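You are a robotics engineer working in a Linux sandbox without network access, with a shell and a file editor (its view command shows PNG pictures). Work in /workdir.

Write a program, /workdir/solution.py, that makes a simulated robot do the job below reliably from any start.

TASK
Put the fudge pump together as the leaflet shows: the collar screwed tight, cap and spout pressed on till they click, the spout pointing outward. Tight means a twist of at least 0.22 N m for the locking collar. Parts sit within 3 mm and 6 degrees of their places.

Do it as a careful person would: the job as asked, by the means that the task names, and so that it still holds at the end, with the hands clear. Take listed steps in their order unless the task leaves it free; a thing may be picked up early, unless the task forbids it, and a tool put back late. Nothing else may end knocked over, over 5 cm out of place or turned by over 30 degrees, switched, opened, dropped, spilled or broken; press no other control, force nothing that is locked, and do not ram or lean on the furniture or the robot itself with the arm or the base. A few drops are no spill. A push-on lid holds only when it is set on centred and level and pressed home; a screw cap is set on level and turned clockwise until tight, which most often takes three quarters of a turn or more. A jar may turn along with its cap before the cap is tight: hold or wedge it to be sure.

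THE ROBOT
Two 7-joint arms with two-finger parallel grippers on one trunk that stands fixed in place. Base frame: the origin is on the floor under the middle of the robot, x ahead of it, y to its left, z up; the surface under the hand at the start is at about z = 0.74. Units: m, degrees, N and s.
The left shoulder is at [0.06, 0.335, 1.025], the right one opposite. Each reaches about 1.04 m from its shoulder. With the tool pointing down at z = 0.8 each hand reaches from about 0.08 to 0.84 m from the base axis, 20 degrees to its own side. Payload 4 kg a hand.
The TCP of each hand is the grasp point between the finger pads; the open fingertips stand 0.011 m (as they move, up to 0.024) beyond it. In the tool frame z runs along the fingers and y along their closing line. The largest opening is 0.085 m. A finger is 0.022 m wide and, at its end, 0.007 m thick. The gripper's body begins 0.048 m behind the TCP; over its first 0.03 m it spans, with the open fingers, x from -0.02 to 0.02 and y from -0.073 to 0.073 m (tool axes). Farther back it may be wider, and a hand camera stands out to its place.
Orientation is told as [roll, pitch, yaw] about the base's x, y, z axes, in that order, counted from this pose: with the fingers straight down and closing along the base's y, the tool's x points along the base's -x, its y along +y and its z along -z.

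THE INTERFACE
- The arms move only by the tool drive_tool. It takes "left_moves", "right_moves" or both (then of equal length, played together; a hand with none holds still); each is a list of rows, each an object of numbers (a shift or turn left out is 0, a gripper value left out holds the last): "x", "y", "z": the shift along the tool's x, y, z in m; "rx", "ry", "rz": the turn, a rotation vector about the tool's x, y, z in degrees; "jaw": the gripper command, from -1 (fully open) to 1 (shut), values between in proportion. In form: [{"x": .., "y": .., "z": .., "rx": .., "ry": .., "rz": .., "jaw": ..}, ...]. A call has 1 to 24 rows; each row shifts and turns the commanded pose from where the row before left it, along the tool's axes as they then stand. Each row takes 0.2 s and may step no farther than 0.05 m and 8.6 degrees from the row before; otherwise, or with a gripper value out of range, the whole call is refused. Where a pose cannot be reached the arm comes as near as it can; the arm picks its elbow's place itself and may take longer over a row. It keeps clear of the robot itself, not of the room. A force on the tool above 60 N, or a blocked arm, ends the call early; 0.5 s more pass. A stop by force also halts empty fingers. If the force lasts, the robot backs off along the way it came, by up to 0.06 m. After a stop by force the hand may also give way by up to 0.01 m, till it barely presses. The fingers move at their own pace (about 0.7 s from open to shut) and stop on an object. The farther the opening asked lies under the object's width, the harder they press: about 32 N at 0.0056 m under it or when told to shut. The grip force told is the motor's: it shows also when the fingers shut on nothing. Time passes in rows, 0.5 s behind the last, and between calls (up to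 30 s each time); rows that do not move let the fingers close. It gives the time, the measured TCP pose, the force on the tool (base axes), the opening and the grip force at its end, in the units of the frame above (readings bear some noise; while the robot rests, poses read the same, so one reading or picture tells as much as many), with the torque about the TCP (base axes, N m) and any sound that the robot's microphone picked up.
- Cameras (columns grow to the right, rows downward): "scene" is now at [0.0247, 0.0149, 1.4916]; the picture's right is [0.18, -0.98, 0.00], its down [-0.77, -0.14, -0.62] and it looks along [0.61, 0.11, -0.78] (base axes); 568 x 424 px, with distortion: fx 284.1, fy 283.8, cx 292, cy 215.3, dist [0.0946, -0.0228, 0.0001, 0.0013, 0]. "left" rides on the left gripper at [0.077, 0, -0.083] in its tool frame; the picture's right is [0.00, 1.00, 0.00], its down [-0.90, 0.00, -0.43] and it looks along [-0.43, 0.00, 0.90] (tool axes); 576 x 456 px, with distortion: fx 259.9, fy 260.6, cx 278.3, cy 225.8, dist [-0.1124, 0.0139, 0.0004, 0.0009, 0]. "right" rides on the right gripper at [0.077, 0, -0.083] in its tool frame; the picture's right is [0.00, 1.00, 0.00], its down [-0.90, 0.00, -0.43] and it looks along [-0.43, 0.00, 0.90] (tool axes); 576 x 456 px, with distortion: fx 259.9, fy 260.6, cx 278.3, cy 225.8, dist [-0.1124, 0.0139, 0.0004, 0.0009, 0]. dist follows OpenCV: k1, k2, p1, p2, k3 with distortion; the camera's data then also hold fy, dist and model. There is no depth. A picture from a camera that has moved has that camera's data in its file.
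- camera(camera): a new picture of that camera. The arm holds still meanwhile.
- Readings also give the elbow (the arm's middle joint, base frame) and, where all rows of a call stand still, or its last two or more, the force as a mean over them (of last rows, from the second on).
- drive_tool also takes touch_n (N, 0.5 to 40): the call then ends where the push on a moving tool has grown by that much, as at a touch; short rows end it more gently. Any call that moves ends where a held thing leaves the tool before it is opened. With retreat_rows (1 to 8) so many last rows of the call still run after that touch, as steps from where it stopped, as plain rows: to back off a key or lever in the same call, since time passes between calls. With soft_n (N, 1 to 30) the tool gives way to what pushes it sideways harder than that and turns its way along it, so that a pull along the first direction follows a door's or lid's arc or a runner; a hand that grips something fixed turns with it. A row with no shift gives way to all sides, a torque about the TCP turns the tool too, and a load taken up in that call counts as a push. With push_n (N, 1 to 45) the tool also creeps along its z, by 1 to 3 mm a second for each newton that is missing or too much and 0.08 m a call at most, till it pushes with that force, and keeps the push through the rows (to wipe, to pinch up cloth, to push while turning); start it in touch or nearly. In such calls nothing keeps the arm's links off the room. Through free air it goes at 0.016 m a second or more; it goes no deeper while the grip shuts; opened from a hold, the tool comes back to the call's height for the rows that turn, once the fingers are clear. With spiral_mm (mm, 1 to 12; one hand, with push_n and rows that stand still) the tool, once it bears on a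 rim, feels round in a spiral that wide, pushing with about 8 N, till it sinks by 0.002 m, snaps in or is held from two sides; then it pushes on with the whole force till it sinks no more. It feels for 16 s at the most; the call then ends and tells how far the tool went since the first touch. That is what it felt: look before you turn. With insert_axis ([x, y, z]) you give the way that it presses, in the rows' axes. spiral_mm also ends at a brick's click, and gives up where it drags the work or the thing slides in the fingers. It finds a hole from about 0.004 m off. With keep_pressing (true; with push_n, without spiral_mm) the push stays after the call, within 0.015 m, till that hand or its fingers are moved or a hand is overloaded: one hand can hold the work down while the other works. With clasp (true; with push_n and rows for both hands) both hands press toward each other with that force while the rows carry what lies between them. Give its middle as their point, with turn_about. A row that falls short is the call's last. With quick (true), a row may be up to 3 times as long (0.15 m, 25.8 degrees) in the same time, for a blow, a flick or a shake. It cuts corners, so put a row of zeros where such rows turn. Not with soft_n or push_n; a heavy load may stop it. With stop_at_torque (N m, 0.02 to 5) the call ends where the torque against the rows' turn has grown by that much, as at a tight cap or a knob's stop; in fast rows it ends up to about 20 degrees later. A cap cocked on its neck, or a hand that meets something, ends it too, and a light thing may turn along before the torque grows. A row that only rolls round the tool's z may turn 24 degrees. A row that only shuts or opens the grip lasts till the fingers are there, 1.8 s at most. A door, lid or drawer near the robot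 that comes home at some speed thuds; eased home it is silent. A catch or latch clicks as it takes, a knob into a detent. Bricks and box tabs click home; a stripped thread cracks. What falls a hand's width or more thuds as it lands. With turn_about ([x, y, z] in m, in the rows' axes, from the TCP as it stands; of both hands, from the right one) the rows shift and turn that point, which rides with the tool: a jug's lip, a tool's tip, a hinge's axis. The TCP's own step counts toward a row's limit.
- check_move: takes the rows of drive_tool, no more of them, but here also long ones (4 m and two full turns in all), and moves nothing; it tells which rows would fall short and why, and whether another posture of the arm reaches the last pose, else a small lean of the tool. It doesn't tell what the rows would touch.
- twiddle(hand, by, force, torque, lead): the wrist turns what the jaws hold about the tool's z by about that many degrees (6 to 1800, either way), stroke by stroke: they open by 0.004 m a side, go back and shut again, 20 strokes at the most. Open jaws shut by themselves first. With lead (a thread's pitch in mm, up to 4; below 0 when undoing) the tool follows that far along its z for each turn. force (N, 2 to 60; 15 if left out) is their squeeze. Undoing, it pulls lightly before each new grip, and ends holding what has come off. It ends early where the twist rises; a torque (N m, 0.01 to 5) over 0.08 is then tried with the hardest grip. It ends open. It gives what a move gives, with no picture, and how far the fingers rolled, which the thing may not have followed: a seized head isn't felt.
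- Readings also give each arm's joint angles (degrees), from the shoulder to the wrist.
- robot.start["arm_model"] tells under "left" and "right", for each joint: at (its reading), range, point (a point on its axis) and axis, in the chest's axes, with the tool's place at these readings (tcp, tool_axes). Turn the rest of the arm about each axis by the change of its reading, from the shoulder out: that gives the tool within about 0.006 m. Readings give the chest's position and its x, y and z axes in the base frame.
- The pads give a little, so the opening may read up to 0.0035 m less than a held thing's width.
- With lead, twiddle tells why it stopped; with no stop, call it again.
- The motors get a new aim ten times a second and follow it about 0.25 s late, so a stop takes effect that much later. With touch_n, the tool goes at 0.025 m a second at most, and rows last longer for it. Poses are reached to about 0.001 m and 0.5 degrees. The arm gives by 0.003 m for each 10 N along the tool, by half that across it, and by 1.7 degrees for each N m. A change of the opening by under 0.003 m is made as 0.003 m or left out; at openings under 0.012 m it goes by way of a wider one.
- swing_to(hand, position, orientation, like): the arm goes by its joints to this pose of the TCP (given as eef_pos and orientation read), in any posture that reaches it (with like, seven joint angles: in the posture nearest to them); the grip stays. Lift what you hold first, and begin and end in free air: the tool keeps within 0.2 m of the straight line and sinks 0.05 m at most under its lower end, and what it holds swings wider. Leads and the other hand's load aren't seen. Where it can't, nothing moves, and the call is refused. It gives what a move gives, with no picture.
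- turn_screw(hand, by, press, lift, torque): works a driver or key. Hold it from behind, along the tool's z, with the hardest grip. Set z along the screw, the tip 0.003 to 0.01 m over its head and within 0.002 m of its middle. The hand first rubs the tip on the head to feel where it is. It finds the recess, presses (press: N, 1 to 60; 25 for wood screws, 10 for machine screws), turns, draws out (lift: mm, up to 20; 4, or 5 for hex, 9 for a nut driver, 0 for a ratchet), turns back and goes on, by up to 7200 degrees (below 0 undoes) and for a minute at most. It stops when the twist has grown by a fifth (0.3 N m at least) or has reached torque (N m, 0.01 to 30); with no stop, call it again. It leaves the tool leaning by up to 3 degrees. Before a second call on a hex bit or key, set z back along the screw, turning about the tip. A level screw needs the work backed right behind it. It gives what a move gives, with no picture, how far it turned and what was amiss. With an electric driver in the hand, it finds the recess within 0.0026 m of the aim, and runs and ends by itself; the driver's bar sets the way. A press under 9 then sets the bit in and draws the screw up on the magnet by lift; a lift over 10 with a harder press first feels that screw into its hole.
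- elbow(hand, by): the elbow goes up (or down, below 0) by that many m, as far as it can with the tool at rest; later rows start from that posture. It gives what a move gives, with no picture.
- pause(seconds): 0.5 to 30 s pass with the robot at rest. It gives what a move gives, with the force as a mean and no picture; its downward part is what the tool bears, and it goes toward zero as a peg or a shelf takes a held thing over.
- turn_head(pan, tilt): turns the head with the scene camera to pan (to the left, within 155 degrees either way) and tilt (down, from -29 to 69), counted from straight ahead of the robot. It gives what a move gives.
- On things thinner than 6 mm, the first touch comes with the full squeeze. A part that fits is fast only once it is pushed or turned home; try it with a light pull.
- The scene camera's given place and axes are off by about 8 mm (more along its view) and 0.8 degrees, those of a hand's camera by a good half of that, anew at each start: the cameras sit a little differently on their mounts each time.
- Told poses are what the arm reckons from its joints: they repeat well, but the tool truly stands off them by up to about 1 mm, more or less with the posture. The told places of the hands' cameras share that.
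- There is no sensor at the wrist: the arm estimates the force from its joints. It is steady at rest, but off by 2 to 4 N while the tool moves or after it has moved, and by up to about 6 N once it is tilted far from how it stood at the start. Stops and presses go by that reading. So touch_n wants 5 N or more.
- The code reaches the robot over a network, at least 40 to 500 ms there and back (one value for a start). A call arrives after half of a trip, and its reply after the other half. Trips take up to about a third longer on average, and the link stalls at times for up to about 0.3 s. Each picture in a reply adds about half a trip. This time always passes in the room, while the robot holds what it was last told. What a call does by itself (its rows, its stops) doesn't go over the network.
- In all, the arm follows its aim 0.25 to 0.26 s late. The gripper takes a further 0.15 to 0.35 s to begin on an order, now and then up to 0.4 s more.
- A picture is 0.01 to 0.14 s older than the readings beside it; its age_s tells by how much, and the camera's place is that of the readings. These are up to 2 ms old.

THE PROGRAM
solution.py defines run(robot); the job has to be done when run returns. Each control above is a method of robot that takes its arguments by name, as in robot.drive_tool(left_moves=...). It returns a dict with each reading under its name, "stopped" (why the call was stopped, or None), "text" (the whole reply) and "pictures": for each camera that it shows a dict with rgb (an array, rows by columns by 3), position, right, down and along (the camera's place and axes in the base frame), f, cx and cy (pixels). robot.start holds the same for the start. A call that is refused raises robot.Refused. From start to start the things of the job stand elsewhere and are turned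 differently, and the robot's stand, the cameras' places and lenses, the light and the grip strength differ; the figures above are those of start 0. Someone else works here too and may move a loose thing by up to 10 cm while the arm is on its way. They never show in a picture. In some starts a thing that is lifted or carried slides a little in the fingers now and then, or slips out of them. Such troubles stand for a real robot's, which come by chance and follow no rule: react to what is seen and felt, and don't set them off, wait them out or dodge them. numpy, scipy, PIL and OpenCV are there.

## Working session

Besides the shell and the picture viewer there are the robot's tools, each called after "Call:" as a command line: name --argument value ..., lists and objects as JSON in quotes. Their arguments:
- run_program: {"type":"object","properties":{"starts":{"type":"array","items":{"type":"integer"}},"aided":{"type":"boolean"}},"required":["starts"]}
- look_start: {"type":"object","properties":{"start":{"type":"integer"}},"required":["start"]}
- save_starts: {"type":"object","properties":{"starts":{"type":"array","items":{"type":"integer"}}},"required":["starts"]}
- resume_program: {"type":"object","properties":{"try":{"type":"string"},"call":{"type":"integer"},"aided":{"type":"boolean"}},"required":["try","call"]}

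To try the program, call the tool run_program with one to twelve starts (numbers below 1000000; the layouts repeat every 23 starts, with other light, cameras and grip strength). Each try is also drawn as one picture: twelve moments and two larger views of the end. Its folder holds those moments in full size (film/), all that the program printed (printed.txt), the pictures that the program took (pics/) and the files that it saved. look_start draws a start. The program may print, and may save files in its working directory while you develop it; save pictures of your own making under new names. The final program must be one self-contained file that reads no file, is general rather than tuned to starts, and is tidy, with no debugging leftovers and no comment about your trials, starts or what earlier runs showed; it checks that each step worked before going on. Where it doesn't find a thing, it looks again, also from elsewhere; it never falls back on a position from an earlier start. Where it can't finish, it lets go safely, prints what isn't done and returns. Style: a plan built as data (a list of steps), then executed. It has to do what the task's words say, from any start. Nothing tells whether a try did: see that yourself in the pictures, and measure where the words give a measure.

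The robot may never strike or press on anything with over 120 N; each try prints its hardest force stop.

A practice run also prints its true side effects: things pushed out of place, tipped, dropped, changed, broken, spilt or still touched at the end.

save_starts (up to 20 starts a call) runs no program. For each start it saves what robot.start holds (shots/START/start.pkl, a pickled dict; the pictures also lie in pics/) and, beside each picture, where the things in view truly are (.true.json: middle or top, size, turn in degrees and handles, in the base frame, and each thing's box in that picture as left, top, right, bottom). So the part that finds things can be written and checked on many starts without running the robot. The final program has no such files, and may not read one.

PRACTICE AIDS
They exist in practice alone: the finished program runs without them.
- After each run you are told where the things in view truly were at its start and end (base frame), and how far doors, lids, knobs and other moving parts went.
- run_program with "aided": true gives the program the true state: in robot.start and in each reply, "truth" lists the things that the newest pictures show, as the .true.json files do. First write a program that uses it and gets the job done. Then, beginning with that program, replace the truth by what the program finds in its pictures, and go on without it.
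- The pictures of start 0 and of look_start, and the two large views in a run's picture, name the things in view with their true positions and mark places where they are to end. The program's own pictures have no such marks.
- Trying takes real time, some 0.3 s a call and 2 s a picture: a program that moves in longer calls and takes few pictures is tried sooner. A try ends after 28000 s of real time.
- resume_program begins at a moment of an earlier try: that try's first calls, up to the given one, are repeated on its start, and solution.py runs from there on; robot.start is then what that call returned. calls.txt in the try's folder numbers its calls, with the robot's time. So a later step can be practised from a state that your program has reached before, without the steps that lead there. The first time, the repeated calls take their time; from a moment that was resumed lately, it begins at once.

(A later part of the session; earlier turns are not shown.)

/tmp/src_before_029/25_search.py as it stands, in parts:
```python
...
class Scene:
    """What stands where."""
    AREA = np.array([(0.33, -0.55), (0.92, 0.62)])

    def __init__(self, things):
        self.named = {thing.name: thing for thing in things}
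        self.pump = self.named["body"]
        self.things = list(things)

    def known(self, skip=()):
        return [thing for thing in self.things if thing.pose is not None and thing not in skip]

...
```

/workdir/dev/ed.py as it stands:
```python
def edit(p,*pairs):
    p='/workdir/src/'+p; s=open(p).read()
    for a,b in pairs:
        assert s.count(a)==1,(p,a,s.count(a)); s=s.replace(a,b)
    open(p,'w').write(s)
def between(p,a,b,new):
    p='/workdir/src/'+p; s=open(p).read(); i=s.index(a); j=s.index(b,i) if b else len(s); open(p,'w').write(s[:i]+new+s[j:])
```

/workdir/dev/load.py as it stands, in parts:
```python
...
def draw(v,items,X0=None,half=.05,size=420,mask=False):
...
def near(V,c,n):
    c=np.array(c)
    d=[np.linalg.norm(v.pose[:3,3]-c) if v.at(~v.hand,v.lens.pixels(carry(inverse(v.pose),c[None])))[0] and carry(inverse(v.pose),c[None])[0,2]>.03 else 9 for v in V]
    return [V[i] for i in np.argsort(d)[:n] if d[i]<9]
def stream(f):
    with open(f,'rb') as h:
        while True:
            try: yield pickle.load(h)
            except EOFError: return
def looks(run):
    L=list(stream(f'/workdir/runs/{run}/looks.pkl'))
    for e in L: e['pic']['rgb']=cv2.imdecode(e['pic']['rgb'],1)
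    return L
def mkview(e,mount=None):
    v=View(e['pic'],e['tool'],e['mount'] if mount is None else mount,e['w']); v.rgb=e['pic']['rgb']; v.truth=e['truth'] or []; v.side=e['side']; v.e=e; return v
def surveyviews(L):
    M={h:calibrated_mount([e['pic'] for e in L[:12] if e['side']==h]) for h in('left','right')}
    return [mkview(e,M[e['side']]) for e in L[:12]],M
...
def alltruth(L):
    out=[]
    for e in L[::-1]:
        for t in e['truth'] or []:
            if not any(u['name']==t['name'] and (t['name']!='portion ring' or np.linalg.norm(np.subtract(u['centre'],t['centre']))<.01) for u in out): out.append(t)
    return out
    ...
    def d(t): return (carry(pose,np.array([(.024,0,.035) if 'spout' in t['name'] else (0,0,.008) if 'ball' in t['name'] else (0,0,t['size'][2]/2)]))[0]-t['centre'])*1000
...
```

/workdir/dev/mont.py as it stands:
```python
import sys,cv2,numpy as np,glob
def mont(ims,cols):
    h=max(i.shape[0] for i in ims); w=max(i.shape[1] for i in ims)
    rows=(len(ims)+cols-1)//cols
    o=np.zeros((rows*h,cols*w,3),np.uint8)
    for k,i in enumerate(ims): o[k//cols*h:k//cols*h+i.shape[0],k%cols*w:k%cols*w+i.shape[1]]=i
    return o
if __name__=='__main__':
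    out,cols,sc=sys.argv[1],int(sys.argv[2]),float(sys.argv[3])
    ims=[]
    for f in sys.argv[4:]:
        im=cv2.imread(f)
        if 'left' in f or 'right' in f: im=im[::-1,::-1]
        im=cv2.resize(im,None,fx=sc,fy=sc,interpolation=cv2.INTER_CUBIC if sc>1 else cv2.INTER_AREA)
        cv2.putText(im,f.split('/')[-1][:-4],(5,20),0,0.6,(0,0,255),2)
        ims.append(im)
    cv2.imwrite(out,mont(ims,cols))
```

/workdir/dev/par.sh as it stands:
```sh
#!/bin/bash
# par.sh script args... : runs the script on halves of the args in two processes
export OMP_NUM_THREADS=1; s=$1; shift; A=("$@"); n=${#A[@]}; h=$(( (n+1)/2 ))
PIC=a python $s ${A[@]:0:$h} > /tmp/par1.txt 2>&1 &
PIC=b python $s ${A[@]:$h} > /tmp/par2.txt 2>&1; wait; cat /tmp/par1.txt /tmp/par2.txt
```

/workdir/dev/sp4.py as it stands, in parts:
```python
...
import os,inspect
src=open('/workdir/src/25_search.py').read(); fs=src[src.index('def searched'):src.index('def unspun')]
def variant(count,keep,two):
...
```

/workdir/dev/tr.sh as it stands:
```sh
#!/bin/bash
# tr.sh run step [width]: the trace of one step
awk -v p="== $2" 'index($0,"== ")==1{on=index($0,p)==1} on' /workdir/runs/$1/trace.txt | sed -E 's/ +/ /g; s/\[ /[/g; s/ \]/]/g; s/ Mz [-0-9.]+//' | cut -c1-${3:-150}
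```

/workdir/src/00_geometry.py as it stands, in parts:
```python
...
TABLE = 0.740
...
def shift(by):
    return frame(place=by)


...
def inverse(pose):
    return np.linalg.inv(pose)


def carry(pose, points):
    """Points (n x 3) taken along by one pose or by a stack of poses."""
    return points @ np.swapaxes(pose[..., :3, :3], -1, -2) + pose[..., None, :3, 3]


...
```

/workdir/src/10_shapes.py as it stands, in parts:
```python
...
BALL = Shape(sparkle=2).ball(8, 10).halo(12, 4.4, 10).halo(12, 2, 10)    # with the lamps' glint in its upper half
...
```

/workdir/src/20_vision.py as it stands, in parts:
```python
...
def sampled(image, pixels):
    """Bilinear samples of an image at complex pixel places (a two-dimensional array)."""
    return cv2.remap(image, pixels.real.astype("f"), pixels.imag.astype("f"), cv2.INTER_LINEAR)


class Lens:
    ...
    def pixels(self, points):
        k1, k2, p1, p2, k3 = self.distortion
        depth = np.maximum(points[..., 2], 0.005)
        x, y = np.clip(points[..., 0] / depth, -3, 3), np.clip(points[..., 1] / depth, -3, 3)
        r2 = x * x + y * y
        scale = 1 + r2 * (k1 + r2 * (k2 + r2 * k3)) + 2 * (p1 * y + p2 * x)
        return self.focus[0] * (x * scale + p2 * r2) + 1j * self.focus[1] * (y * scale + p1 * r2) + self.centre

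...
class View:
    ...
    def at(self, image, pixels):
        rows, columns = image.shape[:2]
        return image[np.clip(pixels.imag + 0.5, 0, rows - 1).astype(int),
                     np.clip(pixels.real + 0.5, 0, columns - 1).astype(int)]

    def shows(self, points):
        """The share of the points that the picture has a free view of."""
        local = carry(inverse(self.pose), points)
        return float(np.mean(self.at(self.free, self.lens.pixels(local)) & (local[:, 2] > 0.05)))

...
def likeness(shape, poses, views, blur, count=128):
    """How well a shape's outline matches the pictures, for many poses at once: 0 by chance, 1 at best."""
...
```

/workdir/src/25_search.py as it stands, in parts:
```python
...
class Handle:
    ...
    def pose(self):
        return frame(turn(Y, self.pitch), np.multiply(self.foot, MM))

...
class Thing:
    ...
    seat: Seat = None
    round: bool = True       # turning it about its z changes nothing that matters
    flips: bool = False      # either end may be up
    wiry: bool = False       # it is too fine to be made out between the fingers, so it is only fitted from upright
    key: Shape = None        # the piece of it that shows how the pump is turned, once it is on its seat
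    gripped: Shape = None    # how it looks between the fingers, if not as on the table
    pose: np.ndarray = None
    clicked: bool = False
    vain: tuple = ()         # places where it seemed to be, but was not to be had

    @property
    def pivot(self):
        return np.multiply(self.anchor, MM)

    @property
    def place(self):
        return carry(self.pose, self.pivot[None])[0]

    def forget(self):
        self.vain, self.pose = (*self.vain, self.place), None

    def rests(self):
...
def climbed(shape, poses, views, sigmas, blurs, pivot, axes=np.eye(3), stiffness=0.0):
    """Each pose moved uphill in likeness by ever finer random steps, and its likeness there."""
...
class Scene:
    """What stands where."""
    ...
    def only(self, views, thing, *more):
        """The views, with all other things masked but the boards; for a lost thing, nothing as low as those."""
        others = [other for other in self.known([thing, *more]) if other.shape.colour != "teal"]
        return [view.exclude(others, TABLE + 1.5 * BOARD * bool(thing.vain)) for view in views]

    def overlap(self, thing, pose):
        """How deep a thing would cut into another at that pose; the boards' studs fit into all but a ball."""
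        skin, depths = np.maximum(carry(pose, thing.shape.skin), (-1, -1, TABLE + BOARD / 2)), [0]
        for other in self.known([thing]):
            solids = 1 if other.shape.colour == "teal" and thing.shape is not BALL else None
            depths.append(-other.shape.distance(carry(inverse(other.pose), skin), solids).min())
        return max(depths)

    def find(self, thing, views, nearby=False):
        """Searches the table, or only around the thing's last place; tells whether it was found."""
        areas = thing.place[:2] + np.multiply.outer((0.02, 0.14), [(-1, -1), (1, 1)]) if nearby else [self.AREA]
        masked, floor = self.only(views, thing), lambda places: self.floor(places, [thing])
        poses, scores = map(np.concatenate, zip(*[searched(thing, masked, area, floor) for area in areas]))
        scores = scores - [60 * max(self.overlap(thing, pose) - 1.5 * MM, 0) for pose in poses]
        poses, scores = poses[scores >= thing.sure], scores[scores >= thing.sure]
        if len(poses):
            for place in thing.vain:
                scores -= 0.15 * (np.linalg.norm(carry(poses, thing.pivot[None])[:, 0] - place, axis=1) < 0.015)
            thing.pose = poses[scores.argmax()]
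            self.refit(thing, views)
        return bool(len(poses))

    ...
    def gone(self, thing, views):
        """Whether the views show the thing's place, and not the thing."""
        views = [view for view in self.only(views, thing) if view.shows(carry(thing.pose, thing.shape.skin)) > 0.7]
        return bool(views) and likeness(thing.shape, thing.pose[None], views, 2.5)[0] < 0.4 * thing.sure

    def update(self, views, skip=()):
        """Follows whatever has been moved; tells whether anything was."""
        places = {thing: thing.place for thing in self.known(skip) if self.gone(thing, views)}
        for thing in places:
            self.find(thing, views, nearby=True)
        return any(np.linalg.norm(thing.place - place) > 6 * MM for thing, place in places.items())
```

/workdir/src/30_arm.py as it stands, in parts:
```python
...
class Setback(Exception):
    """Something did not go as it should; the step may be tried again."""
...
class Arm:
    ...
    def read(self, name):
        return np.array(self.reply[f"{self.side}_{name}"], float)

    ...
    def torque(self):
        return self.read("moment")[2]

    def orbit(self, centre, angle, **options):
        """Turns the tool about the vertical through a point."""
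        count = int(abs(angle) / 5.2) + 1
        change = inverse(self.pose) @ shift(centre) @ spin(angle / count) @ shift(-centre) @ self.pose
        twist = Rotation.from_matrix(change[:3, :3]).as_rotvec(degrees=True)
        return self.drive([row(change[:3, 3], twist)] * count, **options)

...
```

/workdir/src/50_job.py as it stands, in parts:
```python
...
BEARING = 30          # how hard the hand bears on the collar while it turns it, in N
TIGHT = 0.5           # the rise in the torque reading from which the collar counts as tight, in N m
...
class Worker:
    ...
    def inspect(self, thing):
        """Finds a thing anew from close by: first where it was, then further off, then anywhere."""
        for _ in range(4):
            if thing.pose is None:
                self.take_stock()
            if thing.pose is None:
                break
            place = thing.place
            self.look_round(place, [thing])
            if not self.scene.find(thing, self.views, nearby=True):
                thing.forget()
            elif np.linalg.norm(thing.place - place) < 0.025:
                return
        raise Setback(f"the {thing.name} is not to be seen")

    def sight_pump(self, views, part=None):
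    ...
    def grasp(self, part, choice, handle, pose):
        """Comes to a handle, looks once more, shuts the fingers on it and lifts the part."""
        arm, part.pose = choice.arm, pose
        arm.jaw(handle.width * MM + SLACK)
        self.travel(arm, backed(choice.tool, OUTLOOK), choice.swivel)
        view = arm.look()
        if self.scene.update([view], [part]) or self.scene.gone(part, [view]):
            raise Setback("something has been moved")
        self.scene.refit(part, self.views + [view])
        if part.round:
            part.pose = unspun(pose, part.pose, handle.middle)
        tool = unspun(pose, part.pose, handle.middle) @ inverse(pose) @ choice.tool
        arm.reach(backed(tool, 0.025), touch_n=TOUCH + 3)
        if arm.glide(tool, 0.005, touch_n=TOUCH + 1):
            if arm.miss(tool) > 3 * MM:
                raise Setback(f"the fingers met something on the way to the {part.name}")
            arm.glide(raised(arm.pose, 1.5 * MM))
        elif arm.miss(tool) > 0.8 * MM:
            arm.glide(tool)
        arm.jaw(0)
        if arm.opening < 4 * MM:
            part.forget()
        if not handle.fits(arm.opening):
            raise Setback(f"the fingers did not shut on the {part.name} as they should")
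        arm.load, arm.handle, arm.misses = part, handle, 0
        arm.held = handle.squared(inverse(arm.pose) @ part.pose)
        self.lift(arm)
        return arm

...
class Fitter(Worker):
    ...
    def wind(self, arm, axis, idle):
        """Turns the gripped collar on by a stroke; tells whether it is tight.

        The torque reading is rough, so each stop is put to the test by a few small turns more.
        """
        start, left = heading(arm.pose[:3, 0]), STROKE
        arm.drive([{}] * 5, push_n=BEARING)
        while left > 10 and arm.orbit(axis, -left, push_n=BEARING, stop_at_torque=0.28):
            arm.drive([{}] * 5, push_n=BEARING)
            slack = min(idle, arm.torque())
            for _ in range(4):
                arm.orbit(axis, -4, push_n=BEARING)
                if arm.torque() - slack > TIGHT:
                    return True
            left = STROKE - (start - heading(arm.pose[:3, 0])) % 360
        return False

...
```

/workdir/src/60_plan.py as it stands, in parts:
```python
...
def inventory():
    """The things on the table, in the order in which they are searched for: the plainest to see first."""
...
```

```bash
cd /workdir && dev/tr.sh 032_start3011 "find the" 170 | grep ball; dev/tr.sh 032_start3011 "drop the other" 150 | grep -v " swing\|drive" | awk '/picture/{p=p" "$1;next}{if(p)print "  pics"p;p="";print}' | head -60
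```

```text
 searched first ball 12v 0.67 score 1.45 err [-2.3 -1. -1.2] tilt 0.0/0 6.6s
 refit first ball err [-2.7 -1.8 -1.3] tilt 0.0/0 
 searched second ball 12v 0.67 score 1.23 err [206.7 -404.6 -9.2] tilt 0.0/0 4.7s
 refit second ball err [206.8 -404.7 -9.2] tilt 0.0/0 
== drop the other valve ball in 116
  pics 124 128 135
 searched second ball 3v 0.04 score 0.66 err [134. -604.5 0.8] tilt 0.0/0 0.5s
 searched second ball 3v 0.28 score 0.84 err [216.3 -602.4 0.8] tilt 0.0/0 0.8s
 refit second ball err [216.4 -602.9 0.8] tilt 0.0/0 
  pics 140 144 149
 searched second ball 3v 0.04 score 0.62 err [188.2 -609.4 0.8] tilt 0.0/0 0.5s
 searched second ball 3v 0.28 score 0.80 err [268.1 -608.2 0.8] tilt 0.0/0 0.6s
 refit second ball err [267.6 -609.1 0.8] tilt 0.0/0 
  pics 154 160 166
 searched second ball 3v 0.04 score 0.96 err [262.9 -607.2 0.8] tilt 0.0/0 0.4s
 searched second ball 3v 0.28 score 0.96 err [262.9 -607.2 0.8] tilt 0.0/0 0.7s
 refit second ball err [263.6 -606.7 0.8] tilt 0.0/0 
 picking second ball aside=False right cost 3.6 swivel 0 w 15.8 lean -30 bearing 144 6.6s
  pics 174
 gone second ball 
 SETBACK something has been moved
  pics 183 189 195
 searched second ball 3v 0.04 score 0.65 err [295.8 -607.8 0.8] tilt 0.0/0 0.5s
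 searched second ball 3v 0.28 score 0.77 err [212.6 -600.7 0.8] tilt 0.0/0 0.6s
 refit second ball err [213.1 -600.2 0.8] tilt 0.0/0 
  pics 199 203 210
 searched second ball 3v 0.04 score 0.70 err [192.4 -605.5 0.8] tilt 0.0/0 0.5s
 searched second ball 3v 0.28 score 0.82 err [265.7 -607.8 0.8] tilt 0.0/0 0.9s
 refit second ball err [266.3 -607.7 0.8] tilt 0.0/0 
  pics 216 222 228
 searched second ball 3v 0.04 score 0.79 err [264.3 -631.9 0.8] tilt 0.0/0 0.5s
 searched second ball 3v 0.28 score 0.79 err [264.4 -631.9 0.8] tilt 0.0/0 0.5s
 refit second ball err [264.1 -631.7 0.8] tilt 0.0/0 
 picking second ball aside=False right cost 3.9 swivel 0 w 15.8 lean -30 bearing -175 5.5s
  pics 236
 gone second ball 
 SETBACK something has been moved
  pics 245 252 258
 searched second ball 3v 0.04 score 0.81 err [264.2 -649.4 0.8] tilt 0.0/0 1.2s
 searched second ball 3v 0.28 score 1.03 err [264.2 -675.4 0.8] tilt 0.0/0 1.3s
 refit second ball err [263.3 -675.7 0.8] tilt 0.0/0 
  pics 264 270 275
 searched second ball 3v 0.04 score 0.69 err [250.1 -650.5 0.8] tilt 0.0/0 1.2s
 searched second ball 3v 0.28 score 0.75 err [251.1 -614.9 0.8] tilt 0.0/0 0.8s
 refit second ball err [250. -615.8 0.8] tilt 0.0/0 
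  pics 280 286 292
 searched second ball 3v 0.04 score 0.74 err [214.2 -632.8 0.8] tilt 0.0/0 0.6s
 searched second ball 3v 0.28 score 0.83 err [214.5 -673.7 0.8] tilt 0.0/0 0.7s
 refit second ball err [214.1 -673.2 0.8] tilt 0.0/0 
  pics 297 306 315
 searched second ball 3v 0.04 score 0.60 err [198.2 -669.1 0.8] tilt 0.0/0 0.6s
 searched second ball 3v 0.28 score 0.86 err [183.7 -638.6 0.8] tilt 0.0/0 0.8s
 refit second ball err [184.1 -639.2 0.8] tilt 0.0/0 
 SETBACK the second ball is not to be seen
  pics 320 324 333
 searched second ball 3v 0.04 score 0.61 err [158.5 -638.9 0.8] tilt 0.0/0 0.4s
 searched second ball 3v 0.28 score 0.98 err [263.8 -670.4 0.8] tilt 0.0/0 0.6s
 refit second ball err [264.6 -670.7 0.8] tilt 0.0/0 
  pics 342 347 351
 searched second ball 3v 0.04 score 0.46 err [281.6 -656.6 0.8] tilt 0.0/0 1.1s
 searched second ball 3v 0.28 score 0.88 err [304.7 -671.8 0.8] tilt 0.0/0 0.8s
 refit second ball err [305.2 -673.1 0.8] tilt 0.0/0 
  pics 356 365 372
 searched second ball 3v 0.04 score 1.20 err [281.2 -674.1 0.8] tilt 0.0/0 1.2s
```

```bash
cd /workdir && python - <<'E'
exec(open('/workdir/dev/load.py').read())
L=looks('032_start3011'); V,M=surveyviews(L)
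c=np.array([.633,.09,.747]); ims=[draw(v,[],c,.05,280) for v in near(V,c,4)]
f=c+(.2068,-.4047,-.009); ims+=[draw(v,[(BALL,shift(f-.008*Z))],f,.08,280) for v in near(V,f,2)]
f=c+(.264,-.607,0); ims+=[draw(mkview(e),[(BALL,shift(f-.008*Z))],f,.08,280) for e in L if e['n'] in(154,160)]
cv2.imwrite('pics/v.png',mont(ims,4))
S=Scene(inventory())
for t in S.things: t.pose=L[12]['poses'].get(t.name)
th=S.named['second ball']; Mv=S.only(V,th)
print({t.name:t.place for t in S.things})
p=shift(c-.007*Z)[None]; print(likeness(BALL,p,Mv,1.),climbed(BALL,p,Mv,(2,2,0,0,0,0),(2,1.4,1),th.pivot)[1],S.overlap(th,p[0]))
print([round(v.shows(carry(p[0],BALL.skin)),1) for v in Mv])
E
```

```text
{'leaflet': array([0.85, 0.21, 0.78]), 'small board': array([ 0.63, -0.05,  0.75]), 'large board': array([0.68, 0.44, 0.75]), 'body': array([0.65, 0.2 , 0.86]), 'cover': array([0.77, 0.58, 0.75]), 'first ring': array([ 0.75, -0.15,  0.75]), 'second ring': array([0.62, 0.05, 0.76]), 'cap': array([ 0.85, -0.07,  0.76]), 'collar': array([ 0.48, -0.23,  0.76]), 'plunger': array([0.55, 0.13, 0.75]), 'spout': array([ 0.71, -0.06,  0.76]), 'spring': array([0.41, 0.29, 0.76]), 'first ball': array([ 0.63, -0.1 ,  0.76]), 'second ball': array([ 0.84, -0.5 ,  0.75])}
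[0.94] [0.96] 0
[0.0, 1.0, 1.0, 0.0, 0.0, 0.3, 0.4, 1.0, 0.1, 0.0, 0.0, 0.0]
```

View /workdir/pics/v.png

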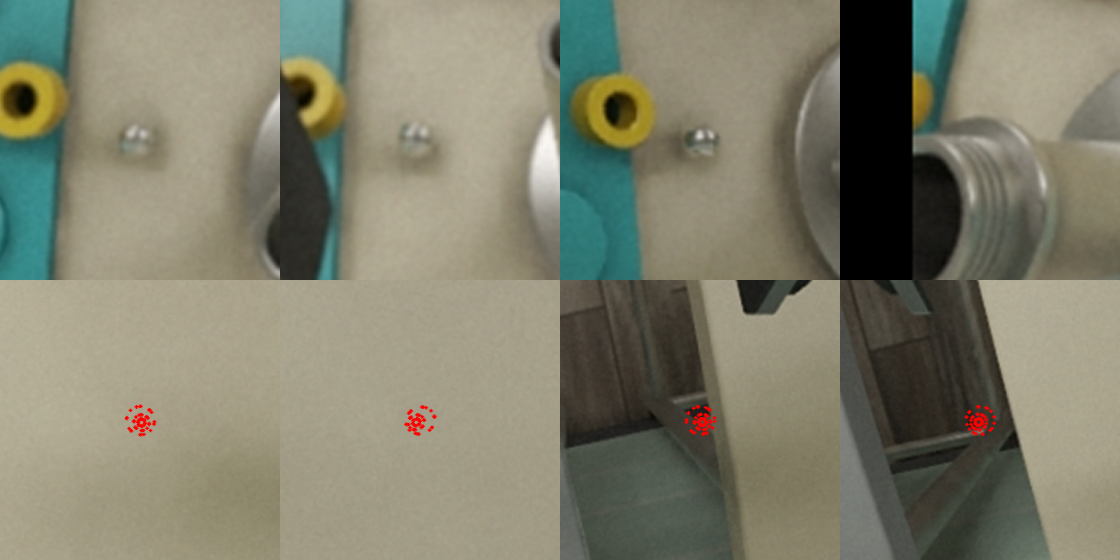

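```bash
cd /workdir && python - <<'E'
import glob,re,numpy as np
S={'12v':[],'3v':[]}
for f in sorted(glob.glob('runs/02[89]_*/trace.txt')+glob.glob('runs/03*/trace.txt')):
    for l in open(f):
        m=re.match(r' searched \w+ ball (\d+v) ([\d.]+) score ([\d.]+) err \[(.*?)\]',l)
        if m and m[2]!='0.04' and m[1] in S:
            e=np.linalg.norm(np.array(m[4].split(),float)); S[m[1]].append((float(m[3]),e,f.split('/')[1]))
for k,v in S.items():
    print(k,'true',sorted(round(s,2) for s,e,_ in v if e<8)[:14],len(v)); print(' false',[(s,r) for s,e,r in v if e>=8 and '3011' not in r])
E
cat > dev/t1.py <<'E'
exec(open('/workdir/dev/load.py').read())
for run in sys.argv[1:]:
    L=[]
    for e in stream(f'/workdir/runs/{run}/looks.pkl'):
        e['pic']['rgb']=cv2.imdecode(e['pic']['rgb'],1); L.append(e)
        if len(L)==12: break
    V,M=surveyviews(L); T=alltruth(L); b=next(t['centre'] for t in T if t['name']=='pump body')
    def prof(G):
        acc=[]
        for v in V:
            l=carry(inverse(v.pose),G.reshape(-1,3)); px=v.lens.pixels(l).reshape(G.shape[:2]); ok=v.at(~v.hand,px)&(np.abs(l[:,:2]).max(1)<1.5*l[:,2]).reshape(G.shape[:2])
            im=sampled(v.rgb,px).astype('f').mean(2); im[~ok]=np.nan; acc.append(im)
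        return np.nanmedian(np.nanmedian(acc,0),0)
    import warnings; warnings.simplefilter('ignore')
    xs=np.arange(.35,.8,.01); ys=np.arange(-1,1,.005); p=prof(np.stack(np.meshgrid(xs,ys,[TABLE],indexing='ij'),-1)[:,:,0]); d=np.abs(p[2:]-p[:-2])>25; y=ys[1:-1]-b[1]
    xs=np.arange(.1,.4,.005); q=prof(np.stack(np.meshgrid(xs,np.arange(-.4,.4,.01),[TABLE],indexing='xy'),-1)[:,:,0]); dq=np.abs(q[2:]-q[:-2])>25
    rel=np.array([t['centre'][:2] for t in T if 'leaflet' not in t['name']])-b[:2]
    print(run,b[:2],'edges %.2f %.2f front %.2f'%(y[d&(y<-.55)].max(initial=-9),y[d&(y>.55)].min(initial=9),xs[1:-1][dq].max(initial=0)-b[0]),rel.min(0),rel.max(0))
E
dev/par.sh dev/t1.py $(ls runs | grep -E '^(018|019)_')
```

```text
12v true [0.86, 0.86, 0.92, 0.95, 0.95, 0.96, 0.97, 0.99, 1.0, 1.01, 1.03, 1.06, 1.07, 1.1] 81
 false [(0.99, '029_start4')]
3v true [0.7, 0.88, 0.88, 0.94, 0.95, 1.01, 1.03, 1.04, 1.12, 1.12, 1.13, 1.14, 1.15, 1.16] 125
 false [(1.02, '028_start1051'), (1.06, '029_start1051'), (0.59, '029_start4'), (1.2, '029_start4'), (1.22, '029_start4'), (1.2, '029_start4'), (1.11, '029_start4'), (1.16, '029_start4')]
018_start0 [0.65, 0.088] edges -0.68 0.71 front -0.42 [-0.14 -0.43] [0.33 0.57]
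018_start1 [0.65, 0.088] edges -0.68 0.71 front -0.42 [-0.15 -0.33] [0.33 0.57]
018_start10 [0.65, 0.088] edges -0.68 0.71 front -0.42 [-0.19 -0.38] [0.33 0.57]
018_start11 [0.65, -0.062] edges -0.68 0.71 front -0.42 [-0.22 -0.37] [0.33 0.57]
018_start2 [0.65, 0.038] edges -0.68 0.71 front -0.42 [-0.17 -0.29] [0.33 0.57]
018_start3 [0.65, -0.012] edges -0.68 0.71 front -0.42 [-0.25 -0.38] [0.33 0.57]
018_start4 [0.65, 0.038] edges -0.68 0.71 front -0.42 [-0.2  -0.35] [0.33 0.57]
018_start5 [0.65, 0.088] edges -0.68 0.70 front -0.42 [-0.14 -0.39] [0.33 0.57]
018_start6 [0.7, 0.038] edges -0.68 0.71 front -0.48 [-0.14 -0.38] [0.33 0.57]
018_start7 [0.7, 0.088] edges -0.68 0.71 front -0.42 [-0.15 -0.37] [0.33 0.57]
018_start8 [0.65, -0.012] edges -0.68 0.71 front -0.42 [-0.24 -0.42] [0.33 0.57]
018_start9 [0.65, 0.138] edges -0.68 0.70 front -0.42 [-0.14 -0.44] [0.33 0.57]
019_start12 [0.65, -0.012] edges -0.68 0.71 front -0.42 [-0.18 -0.39] [0.33 0.57]
019_start13 [0.65, 0.038] edges -0.68 0.71 front -0.42 [-0.21 -0.3 ] [0.33 0.57]
019_start14 [0.65, 0.088] edges -0.68 0.70 front -0.42 [-0.16 -0.41] [0.33 0.57]
019_start15 [0.7, 0.038] edges -0.68 0.71 front -0.42 [-0.22 -0.3 ] [0.33 0.57]
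019_start16 [0.65, 0.038] edges -0.68 0.71 front -0.42 [-0.19 -0.41] [0.33 0.57]
019_start17 [0.65, 0.088] edges -0.68 0.71 front -0.42 [-0.12 -0.44] [0.33 0.57]
019_start18 [0.65, -0.062] edges -0.68 0.71 front -0.42 [-0.16 -0.39] [0.33 0.57]
019_start19 [0.65, 0.038] edges -0.68 0.71 front -0.42 [-0.2 -0.4] [0.33 0.57]
019_start20 [0.65, -0.062] edges -0.68 0.71 front -0.42 [-0.13 -0.39] [0.33 0.57]
019_start21 [0.65, 0.188] edges -0.68 9.00 front -0.42 [-0.24 -0.42] [0.2  0.36]
019_start22 [0.65, -0.012] edges -0.68 0.71 front -0.42 [-0.19 -0.38] [0.33 0.57]
```

```bash
cd /workdir && python - <<'E'
exec(open('/workdir/dev/ed.py').read())
edit('25_search.py',
('''    AREA = np.array([(0.33, -0.55), (0.92, 0.62)])
'''.replace('0.33','0.25'),'''    AHEAD = np.array([(0.33, -0.55), (0.92, 0.62)])     # the corners of where to search while the pump is not found,
    AROUND = np.array([(-0.39, -0.62), (0.27, 0.62)])   # and after that, counted from the pump
'''),
('''        areas = thing.place[:2] + np.multiply.outer((0.02, 0.14), [(-1, -1), (1, 1)]) if nearby else [self.AREA]
''','''        areas = [self.AHEAD if self.pump.pose is None else self.AROUND + self.pump.pose[:2, 3]]
        if nearby:
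            areas = np.clip(thing.place[:2] + np.multiply.outer((0.02, 0.14), [(-1, -1), (1, 1)]), *areas[0])
'''),
('''    vain: tuple = ()  ''','''    escapes: int = 0         # how often it was gone when the hand came for it
    vain: tuple = ()  '''),
('''        self.vain, self.pose = (*self.vain, self.place), None
''','''        if self.pose is not None:
            self.vain, self.pose = (*self.vain, self.place), None
'''))
edit('50_job.py',
('''        raise Setback(f"the {thing.name} is not to be seen")
''','''        thing.forget()
        raise Setback(f"the {thing.name} is not to be seen")
'''),
('''        if self.scene.update([view], [part]) or self.scene.gone(part, [view]):
            raise Setback("something has been moved")
''','''        if self.scene.update([view], [part]):
            raise Setback("something has been moved")
        if self.scene.gone(part, [view]):
            part.escapes += 1
            if part.escapes % 2 == 0:
                part.forget()
            raise Setback(f"the {part.name} is not where it was")
'''))
E
dev/tr.sh 032_start3003 "screw the" 230 | grep -v " swing\|picture" | sed -n '12,200p' | sed -E "s/np.float64//g; s/'push_n': 30, //; s/'stop_at_torque': 0.28/ST/" | cut -c1-170 | tail -70
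```

```text
 560 t888 l drive 1 [651.1 51.1 888.6] F [-4.9 -3.1 9.1] w 38.7 
 562 t890 l drive 1 [651.2 51.2 888.6] F [-3.4 -3.9 3.7] w 38.7 
 564 t893 l drive 1 jaw [651.1 51.2 888.6] F [0.3 -0.7 0.5] w 63.2 
 568 t901 l drive 20 [655. 55. 887.4] F [-0.8 -0.3 1.2] w 62.7 
 570 t903 l drive 1 [655. 52.2 890.5] F [-1.3 0.2 1.5] w 62.7 
 572 t906 l drive 1 jaw [653.8 51.2 890.5] F [-0.7 -2.7 0.9] w 39.2 
 574 t909 l drive 5 {'T': [(101.0, 0.864), (-93.0, 0.798)]} [654.1 51.1 889.8] F [-10.7 2.7 28.2] w 38.7 
 575 t915 l drive 24 {ST, 'T': [(-20.0, 0.863), (-93.0, 0.798)]} [651. 51.2 888.1] F [-16.1 2.2 29.2] w 38.7 
 wind False idle 0.10 
 576 t916 l drive 1 [651.7 51.6 888.2] F [-8.8 -1.5 9.1] w 38.7 
 578 t918 l drive 1 [651.8 51.8 888.2] F [-6.1 -2.8 3.] w 38.7 
 580 t922 l drive 1 jaw [651.2 51.9 888.1] F [-1.1 -0.9 1.5] w 63.2 
 584 t929 l drive 20 [659. 55.7 888.4] F [-1.2 -0.5 1.1] w 62.7 
 586 t931 l drive 1 [654.7 52.6 889.6] F [0.6 0.3 0.1] w 62.7 
 588 t934 l drive 1 jaw [654.1 51.8 889.8] F [-3.1 -1.2 0.3] w 38.7 
 590 t937 l drive 5 {'T': [(-21.0, 0.863), (-94.0, 0.798)]} [654.2 51.7 889.3] F [-12.2 2.7 28.3] w 38.7 
 591 t945 l drive 24 {ST, 'T': [(-141.0, 0.862), (-94.0, 0.798)]} [652.1 51.6 887.4] F [-17. 2.2 31.2] w 38.7 
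 wind False idle 0.10 
 592 t946 l drive 1 [652.5 51.8 887.5] F [-7.5 -1.1 8.7] w 38.7 
 594 t948 l drive 1 [652.8 52.5 887.5] F [-5. -1.6 2.2] w 38.7 
 596 t951 l drive 1 jaw [652.3 52.6 887.2] F [-1.2 0.6 1.8] w 62.7 
 600 t959 l drive 20 [657.6 54.7 887.6] F [-0.9 1.2 0.6] w 62.7 
 602 t961 l drive 1 [655.4 53.6 888.5] F [-0.2 1. 1.3] w 62.7 
 604 t964 l drive 1 jaw [654.8 52.4 889.6] F [-1. -1.9 1.4] w 38.7 
 606 t967 l drive 5 {'T': [(-141.0, 0.862), (-94.0, 0.798)]} [654.9 52.4 889.1] F [-11.3 2.6 27.7] w 38.7 
 607 t972 l drive 24 {ST, 'T': [(98.0, 0.862), (-94.0, 0.798)]} [652.7 52.3 886.7] F [-16.4 4.7 29.7] w 38.7 
 wind False idle 0.10 
 608 t973 l drive 1 [654.1 53.8 887.3] F [-8.6 1.1 9.6] w 38.7 
 610 t975 l drive 1 [655. 54.9 887.1] F [-6.7 0.6 3.5] w 38.7 
 612 t979 l drive 1 jaw [654.1 55.6 886.6] F [-0.7 1.1 0.4] w 62.7 
 616 t987 l drive 20 [659.4 56. 887.6] F [-0.5 0.9 0.9] w 62.7 
 618 t989 l drive 1 [657.5 56.5 888.4] F [-1.1 -0.2 0.5] w 62.7 
 620 t992 l drive 1 jaw [656.7 55.3 888.7] F [-0.5 -2. 0.2] w 39.2 
 622 t995 l drive 5 {'T': [(95.0, 0.862), (-98.0, 0.798)]} [657.1 55.2 887.7] F [-9.3 4.1 29.2] w 38.7 
 623 t1001 l drive 24 {ST, 'T': [(-25.0, 0.861), (-98.0, 0.798)]} [654.4 55.7 886.1] F [-17.3 4.4 32.7] w 38.7 
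 wind False idle 0.11 
 624 t1002 l drive 1 [654.5 55.9 886.2] F [-8.4 -0.9 8.3] w 38.7 
 626 t1004 l drive 1 [655.2 56.2 886.5] F [-4.2 -1. 1.8] w 38.7 
 628 t1007 l drive 1 jaw [654.1 56.3 886.1] F [-0.8 0.5 0.7] w 63.2 
 632 t1015 l drive 20 [661.8 59.4 888.2] F [-0.5 0.8 0.2] w 63.2 
 634 t1017 l drive 1 [657. 56.2 887.1] F [-1.2 -0.4 0.3] w 62.7 
 636 t1019 l drive 1 [658.1 57. 887.3] F [0.1 0.9 1.4] w 62.7 
 638 t1022 l drive 1 jaw [657.1 56.2 887.7] F [-2.2 0. 1.6] w 38.7 
 640 t1025 l drive 5 {'T': [(-25.0, 0.861), (-98.0, 0.798)]} [657.2 56.1 887.3] F [-11.7 4.5 28.5] w 38.7 
 641 t1026 l drive 24 {ST, 'T': [(-31.0, 0.861), (-98.0, 0.798)]} [657.8 55.6 886.3] F [-1.5 -1.7 0.4] w 38.7 stopped in row 3 (left): TORQUE 
 642 t1028 l drive 5 {'T': [(-31.0, 0.861), (-98.0, 0.798)]} [657.7 55.6 886.2] F [-10.9 4.3 29.3] w 38.7 
 643 t1028 l drive 1 {'T': [(-33.0, 0.861), (-98.0, 0.798)]} [657.8 55.4 885.9] F [-10.9 3.8 30.] w 38.7 
 wind True idle 0.11 
 644 t1029 l drive 1 [657.8 55.4 885.9] F [-2.2 0.6 8.8] w 38.7 
 646 t1031 l drive 1 [657.9 55.3 885.9] F [-2.2 -0.2 3.8] w 38.7 
 648 t1034 l drive 1 jaw [657.8 56. 885.2] F [0.4 -0.4 1.3] w 62.7 
 650 t1036 l drive 3 [657.9 55.8 910.2] F [-0.7 0.6 0.2] w 62.7 
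 655 t1045 l drive 1 jaw [609.9 79. 894.3] F [0.1 0.5 0.] w 84.8 
 sight_seat collar score 0.39 dz 1.7 yaw 0.0 err [-0.4 0.2 1.8] tilt 0.0/0 
 SETBACK the collar is not seen in its place
 sight_seat collar score 0.40 dz 1.4 yaw 0.0 err [-0.4 -0.1 1.5] tilt 0.0/0 
 680 t1073 l drive 1 jaw [580.2 15.1 1009.4] F [-0.3 0.5 0.2] w 62.7 
 687 t1082 l drive 2 [656.3 56.4 893.7] F [1.3 0.6 1.5] w 62.7 
 689 t1085 l drive 1 jaw [656.3 56.7 894.2] F [0.5 0.5 4.2] w 39.2 
 691 t1088 l drive 5 {'T': [(-34.0, 0.861), (-98.0, 0.798)]} [657. 57. 891.6] F [-6.1 3.4 23.8] w 39.2 
 692 t1089 l drive 24 {ST, 'T': [(-35.0, 0.861), (-98.0, 0.798)]} [657.9 57.1 885.7] F [-1. 1.4 2.8] w 40.0 stopped in row 3 (left): TORQUE 
 693 t1091 l drive 5 {'T': [(-35.0, 0.861), (-98.0, 0.798)]} [658. 57.1 885.7] F [-12.4 6.3 29.9] w 40.0 
 694 t1092 l drive 1 {'T': [(-37.0, 0.861), (-98.0, 0.798)]} [658.7 57.1 885.9] F [-10.3 4.7 30.1] w 40.0 
 wind True idle 0.11 
 695 t1093 l drive 1 [658.7 57.1 885.9] F [-1.3 1. 8.8] w 40.0 
 697 t1095 l drive 1 [658.7 57.1 885.9] F [0.5 0. 4.2] w 40.0 
 699 t1097 l drive 1 jaw [658.6 57.1 883.5] F [-0.1 0.1 1.3] w 62.7 
 701 t1100 l drive 3 [659.1 56.5 909.2] F [-0.5 0.3 -0.1] w 62.7 
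 707 t1108 l drive 1 jaw [609.5 78.9 895.] F [0.6 0.1 0.] w 84.8 
 sight_seat collar score 0.41 dz 0.0 yaw 0.0 err [0.5 -0. 0.1] tilt 0.0/0 
```

```bash
cd /workdir && for r in runs/032_* runs/030_*; do echo $(basename $r) $(grep -B1 "wind True" $r/trace.txt | grep -o "Mz [-0-9.]*" | tr '\n' ' ') $(grep -o "sight_seat collar score [0-9.]* dz [-0-9.]*" $r/trace.txt | cut -d' ' -f4,6 | tr '\n' ' ') $(grep -c crack $r/trace.txt); done; cat dev/tq.py | head -30; python dev/tq.py 032 | tail -30
```

```text
032_start2994 Mz 0.67 0.37 0.7 0
032_start3002 Mz 0.62 0.42 -0.1 0
032_start3003 Mz 0.63 Mz 0.95 0.39 1.7 0.40 1.4 0.41 0.0 0
032_start3004 Mz 0.56 0.37 -0.7 0
032_start3005 Mz 0.44 0.42 -0.3 0
032_start3006 Mz 0.93 0.48 -0.7 0
032_start3007 Mz 0.49 0.46 -0.8 0
032_start3008 Mz 0.53 0.40 -1.1 0
032_start3009 Mz 0.86 0.42 -0.3 0
032_start3010 Mz 0.34 0.41 -0.5 0
032_start3011 0
032_start3012 Mz 0.70 0.43 0.0 0
030_start2990 Mz 0.81 0.45 0.3 0
030_start2991 Mz 0.69 0.41 0.4 0
030_start2992 Mz 0.43 0.44 -0.8 0
030_start2993 Mz 0.62 0.39 0.3 0
030_start2995 Mz 0.48 0.36 -0.2 0
030_start2996 Mz 0.50 0.43 -0.2 0
030_start2997 Mz 0.97 0.42 -0.5 0
030_start2998 Mz 0.68 0.43 -0.2 0
030_start2999 Mz 0.34 0.40 -0.2 0
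030_start3000 Mz 0.35 0.43 0.1 0
030_start3001 0
030_start4 Mz 0.64 0.37 -0.3 0
import glob,re,sys
for f in sorted(sum([glob.glob(f'/workdir/runs/{p}_*/trace.txt') for p in sys.argv[1:]],[])):
    tests=[]; cur=None; out=[]; tot=0
    for l in open(f):
        m=re.search(r"drive (\d+) +\{'push_n': \d+,? ?(.*?)\} .*Mz (-?[\d.]+) w [\d.]+ (.*)",l)
        if m and 'spiral' not in l:
            n=int(m[1]); T=re.findall(r'\((-?[\d.]+), ([\d.]+)\)',m[2]); mz=float(m[3])
            if 'TORQUE' in l: cur=[]; tests.append(cur)
            elif 'stop_at' in l: cur=None
            elif cur is not None: cur.append((mz,T))
        m=re.match(r' wind (\w+) idle (-?[\d.]+)',l)
        if m:
            idle=float(m[2])
            for k,t in enumerate(tests):
                last=k==len(tests)-1 and m[1]=='True'
                v=[round(a-idle,2) for a,_ in t]
                if last or max(v)>0.22: out.append(('TIGHT ' if last else 'no ')+str(v)+(' z%s c%s b%s'%(t[-1][1][0][1],[int(float(x[1][0][0])) for x in t],[int(float(x[1][1][0])) for x in t]) if last and len(t[-1][1])>1 else ''))
            tot+=len(tests); tests=[]; cur=None
    print(f.split('/')[-2][9:],tot,'; '.join(out))
2994 1 TIGHT [-0.1, 0.49] z0.861 c[108, 105] b[-90, -90]
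3002 1 TIGHT [0.03, 0.39, 0.56] z0.861 c[33, 30, 27] b[-91, -91, -91]
3003 2 TIGHT [-0.04, 0.52] z0.861 c[-31, -33] b[-98, -98]; TIGHT [-0.36, 0.84] z0.861 c[-35, -37] b[-98, -98]
3004 2 TIGHT [0.34, 0.54] z0.861 c[-163, -166] b[-91, -91]
3005 2 no [0.1, 0.23, 0.18, 0.07, 0.04]; TIGHT [-0.03, 0.51] z0.861 c[-126, -129] b[-91, -91]
3006 4 TIGHT [-0.04, 0.22, 0.79] z0.861 c[159, 156, 153] b[-92, -92, -92]
3007 3 TIGHT [-0.49, 0.45] z0.861 c[148, 146] b[-90, -90]
3008 1 TIGHT [0.11, 0.27, 0.66] z0.861 c[33, 30, 27] b[-93, -93, -93]
3009 1 TIGHT [0.04, 0.47, 0.86] z0.861 c[-50, -53, -56] b[-95, -95, -95]
3010 1 TIGHT [-0.21, 0.31] z0.861 c[169, 166] b[-90, -90]
3011 0 
3012 1 TIGHT [-0.15, 0.59] z0.861 c[101, 98] b[-93, -93]
```

```bash
cd /workdir && sed 's/if last or max(v)>0.22/if True/' dev/tq.py > dev/tq2.py && python dev/tq2.py 029 030 032 | sed -E 's/ z0.861//g; s/ b\[[^]]*\]//g' | cut -c1-330
```

```text
1009 1 TIGHT [-0.1, 0.5] c[-79, -83]
1031 2 no [0.03, -0.07, 0.2, 0.0, 0.11]; TIGHT [0.0, 0.34, 0.79] c[-76, -79, -82]
1049 2 no [0.09, 0.09, 0.02, 0.01, -0.06]; TIGHT [-0.27, 0.46] c[-164, -167]
1051 7 no [0.09, 0.11, 0.07, 0.01, -0.09]; no [0.16, 0.24, 0.25, 0.16, 0.19]; no [0.13, 0.24, 0.06, 0.1, 0.02]; no [0.33, 0.25, 0.08, 0.11, 0.25]; no [0.17, 0.11, 0.05, -0.12, -0.06]; no [0.03, 0.13, 0.02, 0.04, 0.09]; TIGHT [-0.41, 0.52] c[-98, -100]
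1052 3 no [0.0, 0.04, -0.02, -0.03, 0.1]; no [0.13, 0.06, -0.07, -0.08, -0.04]; TIGHT [-0.1, 0.48] c[160, 158]
16 2 no [0.07, -0.03, -0.06, 0.1, 0.01]; TIGHT [-0.16, 0.25, 0.63] c[-74, -78, -81]
4 0 
2990 2 no [0.07, 0.1, 0.14, 0.16, 0.05]; TIGHT [-0.13, 0.76] c[-51, -53]
2991 1 TIGHT [-0.09, 0.4, 0.64] c[-41, -44, -47]
2992 1 TIGHT [-0.22, 0.5] c[85, 83]
2993 1 TIGHT [0.07, 0.46, 0.69] c[-109, -112, -115]
2995 4 no [0.05, 0.25, 0.15, 0.11, 0.02]; no [0.18, 0.06, 0.11, 0.12, 0.11]; no [-0.02, -0.03, 0.13, 0.13, 0.12]; TIGHT [0.01, 0.54] c[-32, -34]
2996 1 TIGHT [-0.18, 0.5] c[8, 6]
2997 1 TIGHT [-0.08, 0.78] c[136, 134]
2998 1 TIGHT [0.16, 0.42, 0.78] c[94, 91, 88]
2999 2 no [0.22, 0.22, 0.28, 0.24, 0.17]; TIGHT [-0.21, 0.33] c[54, 51]
3000 1 TIGHT [-0.14, 0.41] c[-13, -16]
3001 0 
4 1 TIGHT [-0.22, 0.64] c[97, 95]
2994 1 TIGHT [-0.1, 0.49] c[108, 105]
3002 1 TIGHT [0.03, 0.39, 0.56] c[33, 30, 27]
3003 2 TIGHT [-0.04, 0.52] c[-31, -33]; TIGHT [-0.36, 0.84] c[-35, -37]
3004 2 no [0.14, 0.2, 0.03, 0.11, 0.01]; TIGHT [0.34, 0.54] c[-163, -166]
3005 2 no [0.1, 0.23, 0.18, 0.07, 0.04]; TIGHT [-0.03, 0.51] c[-126, -129]
3006 4 no [-0.01, 0.02, -0.03, 0.13, -0.03]; no [0.0, 0.07, -0.06, 0.0, 0.13]; no [-0.08, 0.19, 0.1, 0.08, 0.01]; TIGHT [-0.04, 0.22, 0.79] c[159, 156, 153]
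3007 3 no [0.0, -0.12, 0.02, 0.13, 0.02]; no [-0.02, 0.07, -0.19, -0.1, -0.05]; TIGHT [-0.49, 0.45] c[148, 146]
3008 1 TIGHT [0.11, 0.27, 0.66] c[33, 30, 27]
3009 1 TIGHT [0.04, 0.47, 0.86] c[-50, -53, -56]
3010 1 TIGHT [-0.21, 0.31] c[169, 166]
3011 0 
3012 1 TIGHT [-0.15, 0.59] c[101, 98]
```

```bash
cd /workdir && python - <<'E'
exec(open('/workdir/dev/ed.py').read())
edit('50_job.py',
('''            slack = min(idle, arm.torque())
            for _ in range(4):
                arm.orbit(axis, -4, push_n=BEARING)
                if arm.torque() - slack > TIGHT:
                    return True
''','''            baselines, signs = np.array([idle, min(idle, arm.torque())]), 0
            for _ in range(4):
                arm.orbit(axis, -4, push_n=BEARING)
                signs += np.sum(arm.torque() - baselines > TIGHT)
                if signs > 1:
                    return True
'''))
E
for r in runs/032_*; do awk -v r=$(basename $r) '/^==/{s=$0} /SETBACK|aside=True| feel|spiral/{print r, substr(s,4,22), substr($0,1,130)}' $r/trace.txt; done | grep -v 3011 | sed -E "s/ +/ /g; s/\{.*\}//" | cut -c10-170
```

```text
2994 put the spring in 183 picking spring aside=True right cost 1.9 swivel 0 w 33.1 lean 45 bearing -112 2.4s
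2994 make room round the pu picking first ring aside=True left cost 1.4 swivel 0 w 25.7 lean 35 bearing 82 2.7s
2994 make room round the pu picking cap aside=True right cost 0.0 swivel 0 w 37.1 lean 35 bearing 90 5.0s
2994 press the cap on 841 SETBACK the arm was stopped on its way: stopped (right): the held thing left the tool
2994 press the cap on 841 SETBACK swing_to was refused: it found no way there; nothing moved
2994 press the spout on, po 1040 t1571 r drive 2  [651.1 -7.7 861.7] F [-1.9 -3.1 4.2
3002 put the plunger in 245 SETBACK swing_to was refused: it found no way there; nothing moved
3002 make room round the pu picking collar aside=True right cost 1.3 swivel 0 w 39.2 lean 35 bearing 72 8.3s
3002 put the first ring on SETBACK something has been moved
3002 press the spout on, po 946 t1804 r drive 2  [652.3 -58.7 863.6] F [ 1.6 -0.1 -2.1] 
3003 put the spring in 177 SETBACK something has been moved
3003 make room round the pu picking first ring aside=True left cost 1.4 swivel 0 w 25.7 lean 35 bearing -127 3.8s
3003 screw the collar on ti SETBACK the collar is not seen in its place
3004 make room round the pu picking collar aside=True right cost 1.3 swivel 0 w 39.2 lean 35 bearing 95 12.2s
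3004 put the first ring on SETBACK the arm was stopped on its way: stopped (right): the held thing left the tool
3004 press the spout on, po SETBACK the arm was stopped on its way: stopped (right): the held thing left the tool
3004 press the spout on, po 1037 t1612 r drive 2  [655.4 42.2 862.5] F [0.1 2.5 3.5] 
3005 make room round the pu picking first ring aside=True left cost 1.4 swivel 0 w 25.7 lean 35 bearing 6 11.9s
3005 make room round the pu picking spout aside=True right cost 3.1 swivel 0 w 28.8 lean 82 bearing 73 2.5s
3005 put the first ring on SETBACK the arm was stopped on its way: stopped (left): the held thing left the tool
3005 press the spout on, po SETBACK the arm was stopped on its way: stopped (right): the held thing left the tool
3006 put the spring in 178 picking spring aside=True left cost 1.9 swivel 0 w 33.1 lean 45 bearing 147 1.4s
3006 make room round the pu picking first ring aside=True right cost 1.4 swivel 0 w 25.7 lean 35 bearing -38 9.5s
3006 make room round the pu picking spout aside=True left cost 1.3 swivel -35 w 28.8 lean 82 bearing -180 2.4s
3007 put the plunger in 248 297 t496 l drive 2  [649.2 100.5 910.4] F [0.8 0.2 9.1] Mz 
3007 make room round the pu picking first ring aside=True right cost 1.4 swivel 0 w 25.7 lean 35 bearing 136 9.0s
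3007 make room round the pu picking collar aside=True right cost 1.3 swivel 0 w 39.2 lean 35 bearing 49 8.9s
3008 make room round the pu picking first ring aside=True right cost 1.4 swivel 0 w 25.7 lean 35 bearing 60 10.3s
3008 make room round the pu picking cap aside=True left cost 0.0 swivel 0 w 37.1 lean 35 bearing -83 4.7s
3008 make room round the pu picking collar aside=True left cost 1.3 swivel 0 w 39.2 lean 35 bearing -73 7.2s
3008 press the spout on, po SETBACK the arm was stopped on its way: stopped (right): the held thing left the tool
3008 press the spout on, po 979 t1538 r drive 2  [ 647.6 -105.3 861.6] F [-4.7 -1. 1.
3009 make room round the pu picking collar aside=True right cost 8.1 swivel 0 w 53.2 lean 45 bearing 85 4.6s
3009 screw the collar on ti picking collar aside=True right cost 11.3 swivel 0 w 53.2 lean 45 bearing 89 5.9s
3009 press the spout on, po 970 t1494 r drive 2  [652.9 -1.2 863.1] F [0.4 0.7 4.4] Mz
3010 make room round the pu picking second ring aside=True right cost 1.4 swivel 0 w 25.7 lean 35 bearing 70 5.4s
3010 make room round the pu picking cap aside=True left cost 0.0 swivel 0 w 37.1 lean 35 bearing -87 4.3s
3012 make room round the pu picking first ring aside=True right cost 1.4 swivel 0 w 25.7 lean 35 bearing -40 13.2s
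3012 make room round the pu picking cap aside=True right cost 0.0 swivel 0 w 37.1 lean 35 bearing 127 5.7s
3012 make room round the pu picking spout aside=True NONE 2.0s
3012 make room round the pu picking spout aside=True right cost 3.7 swivel 0 w 28.8 lean 90 bearing 132 2.1s
```

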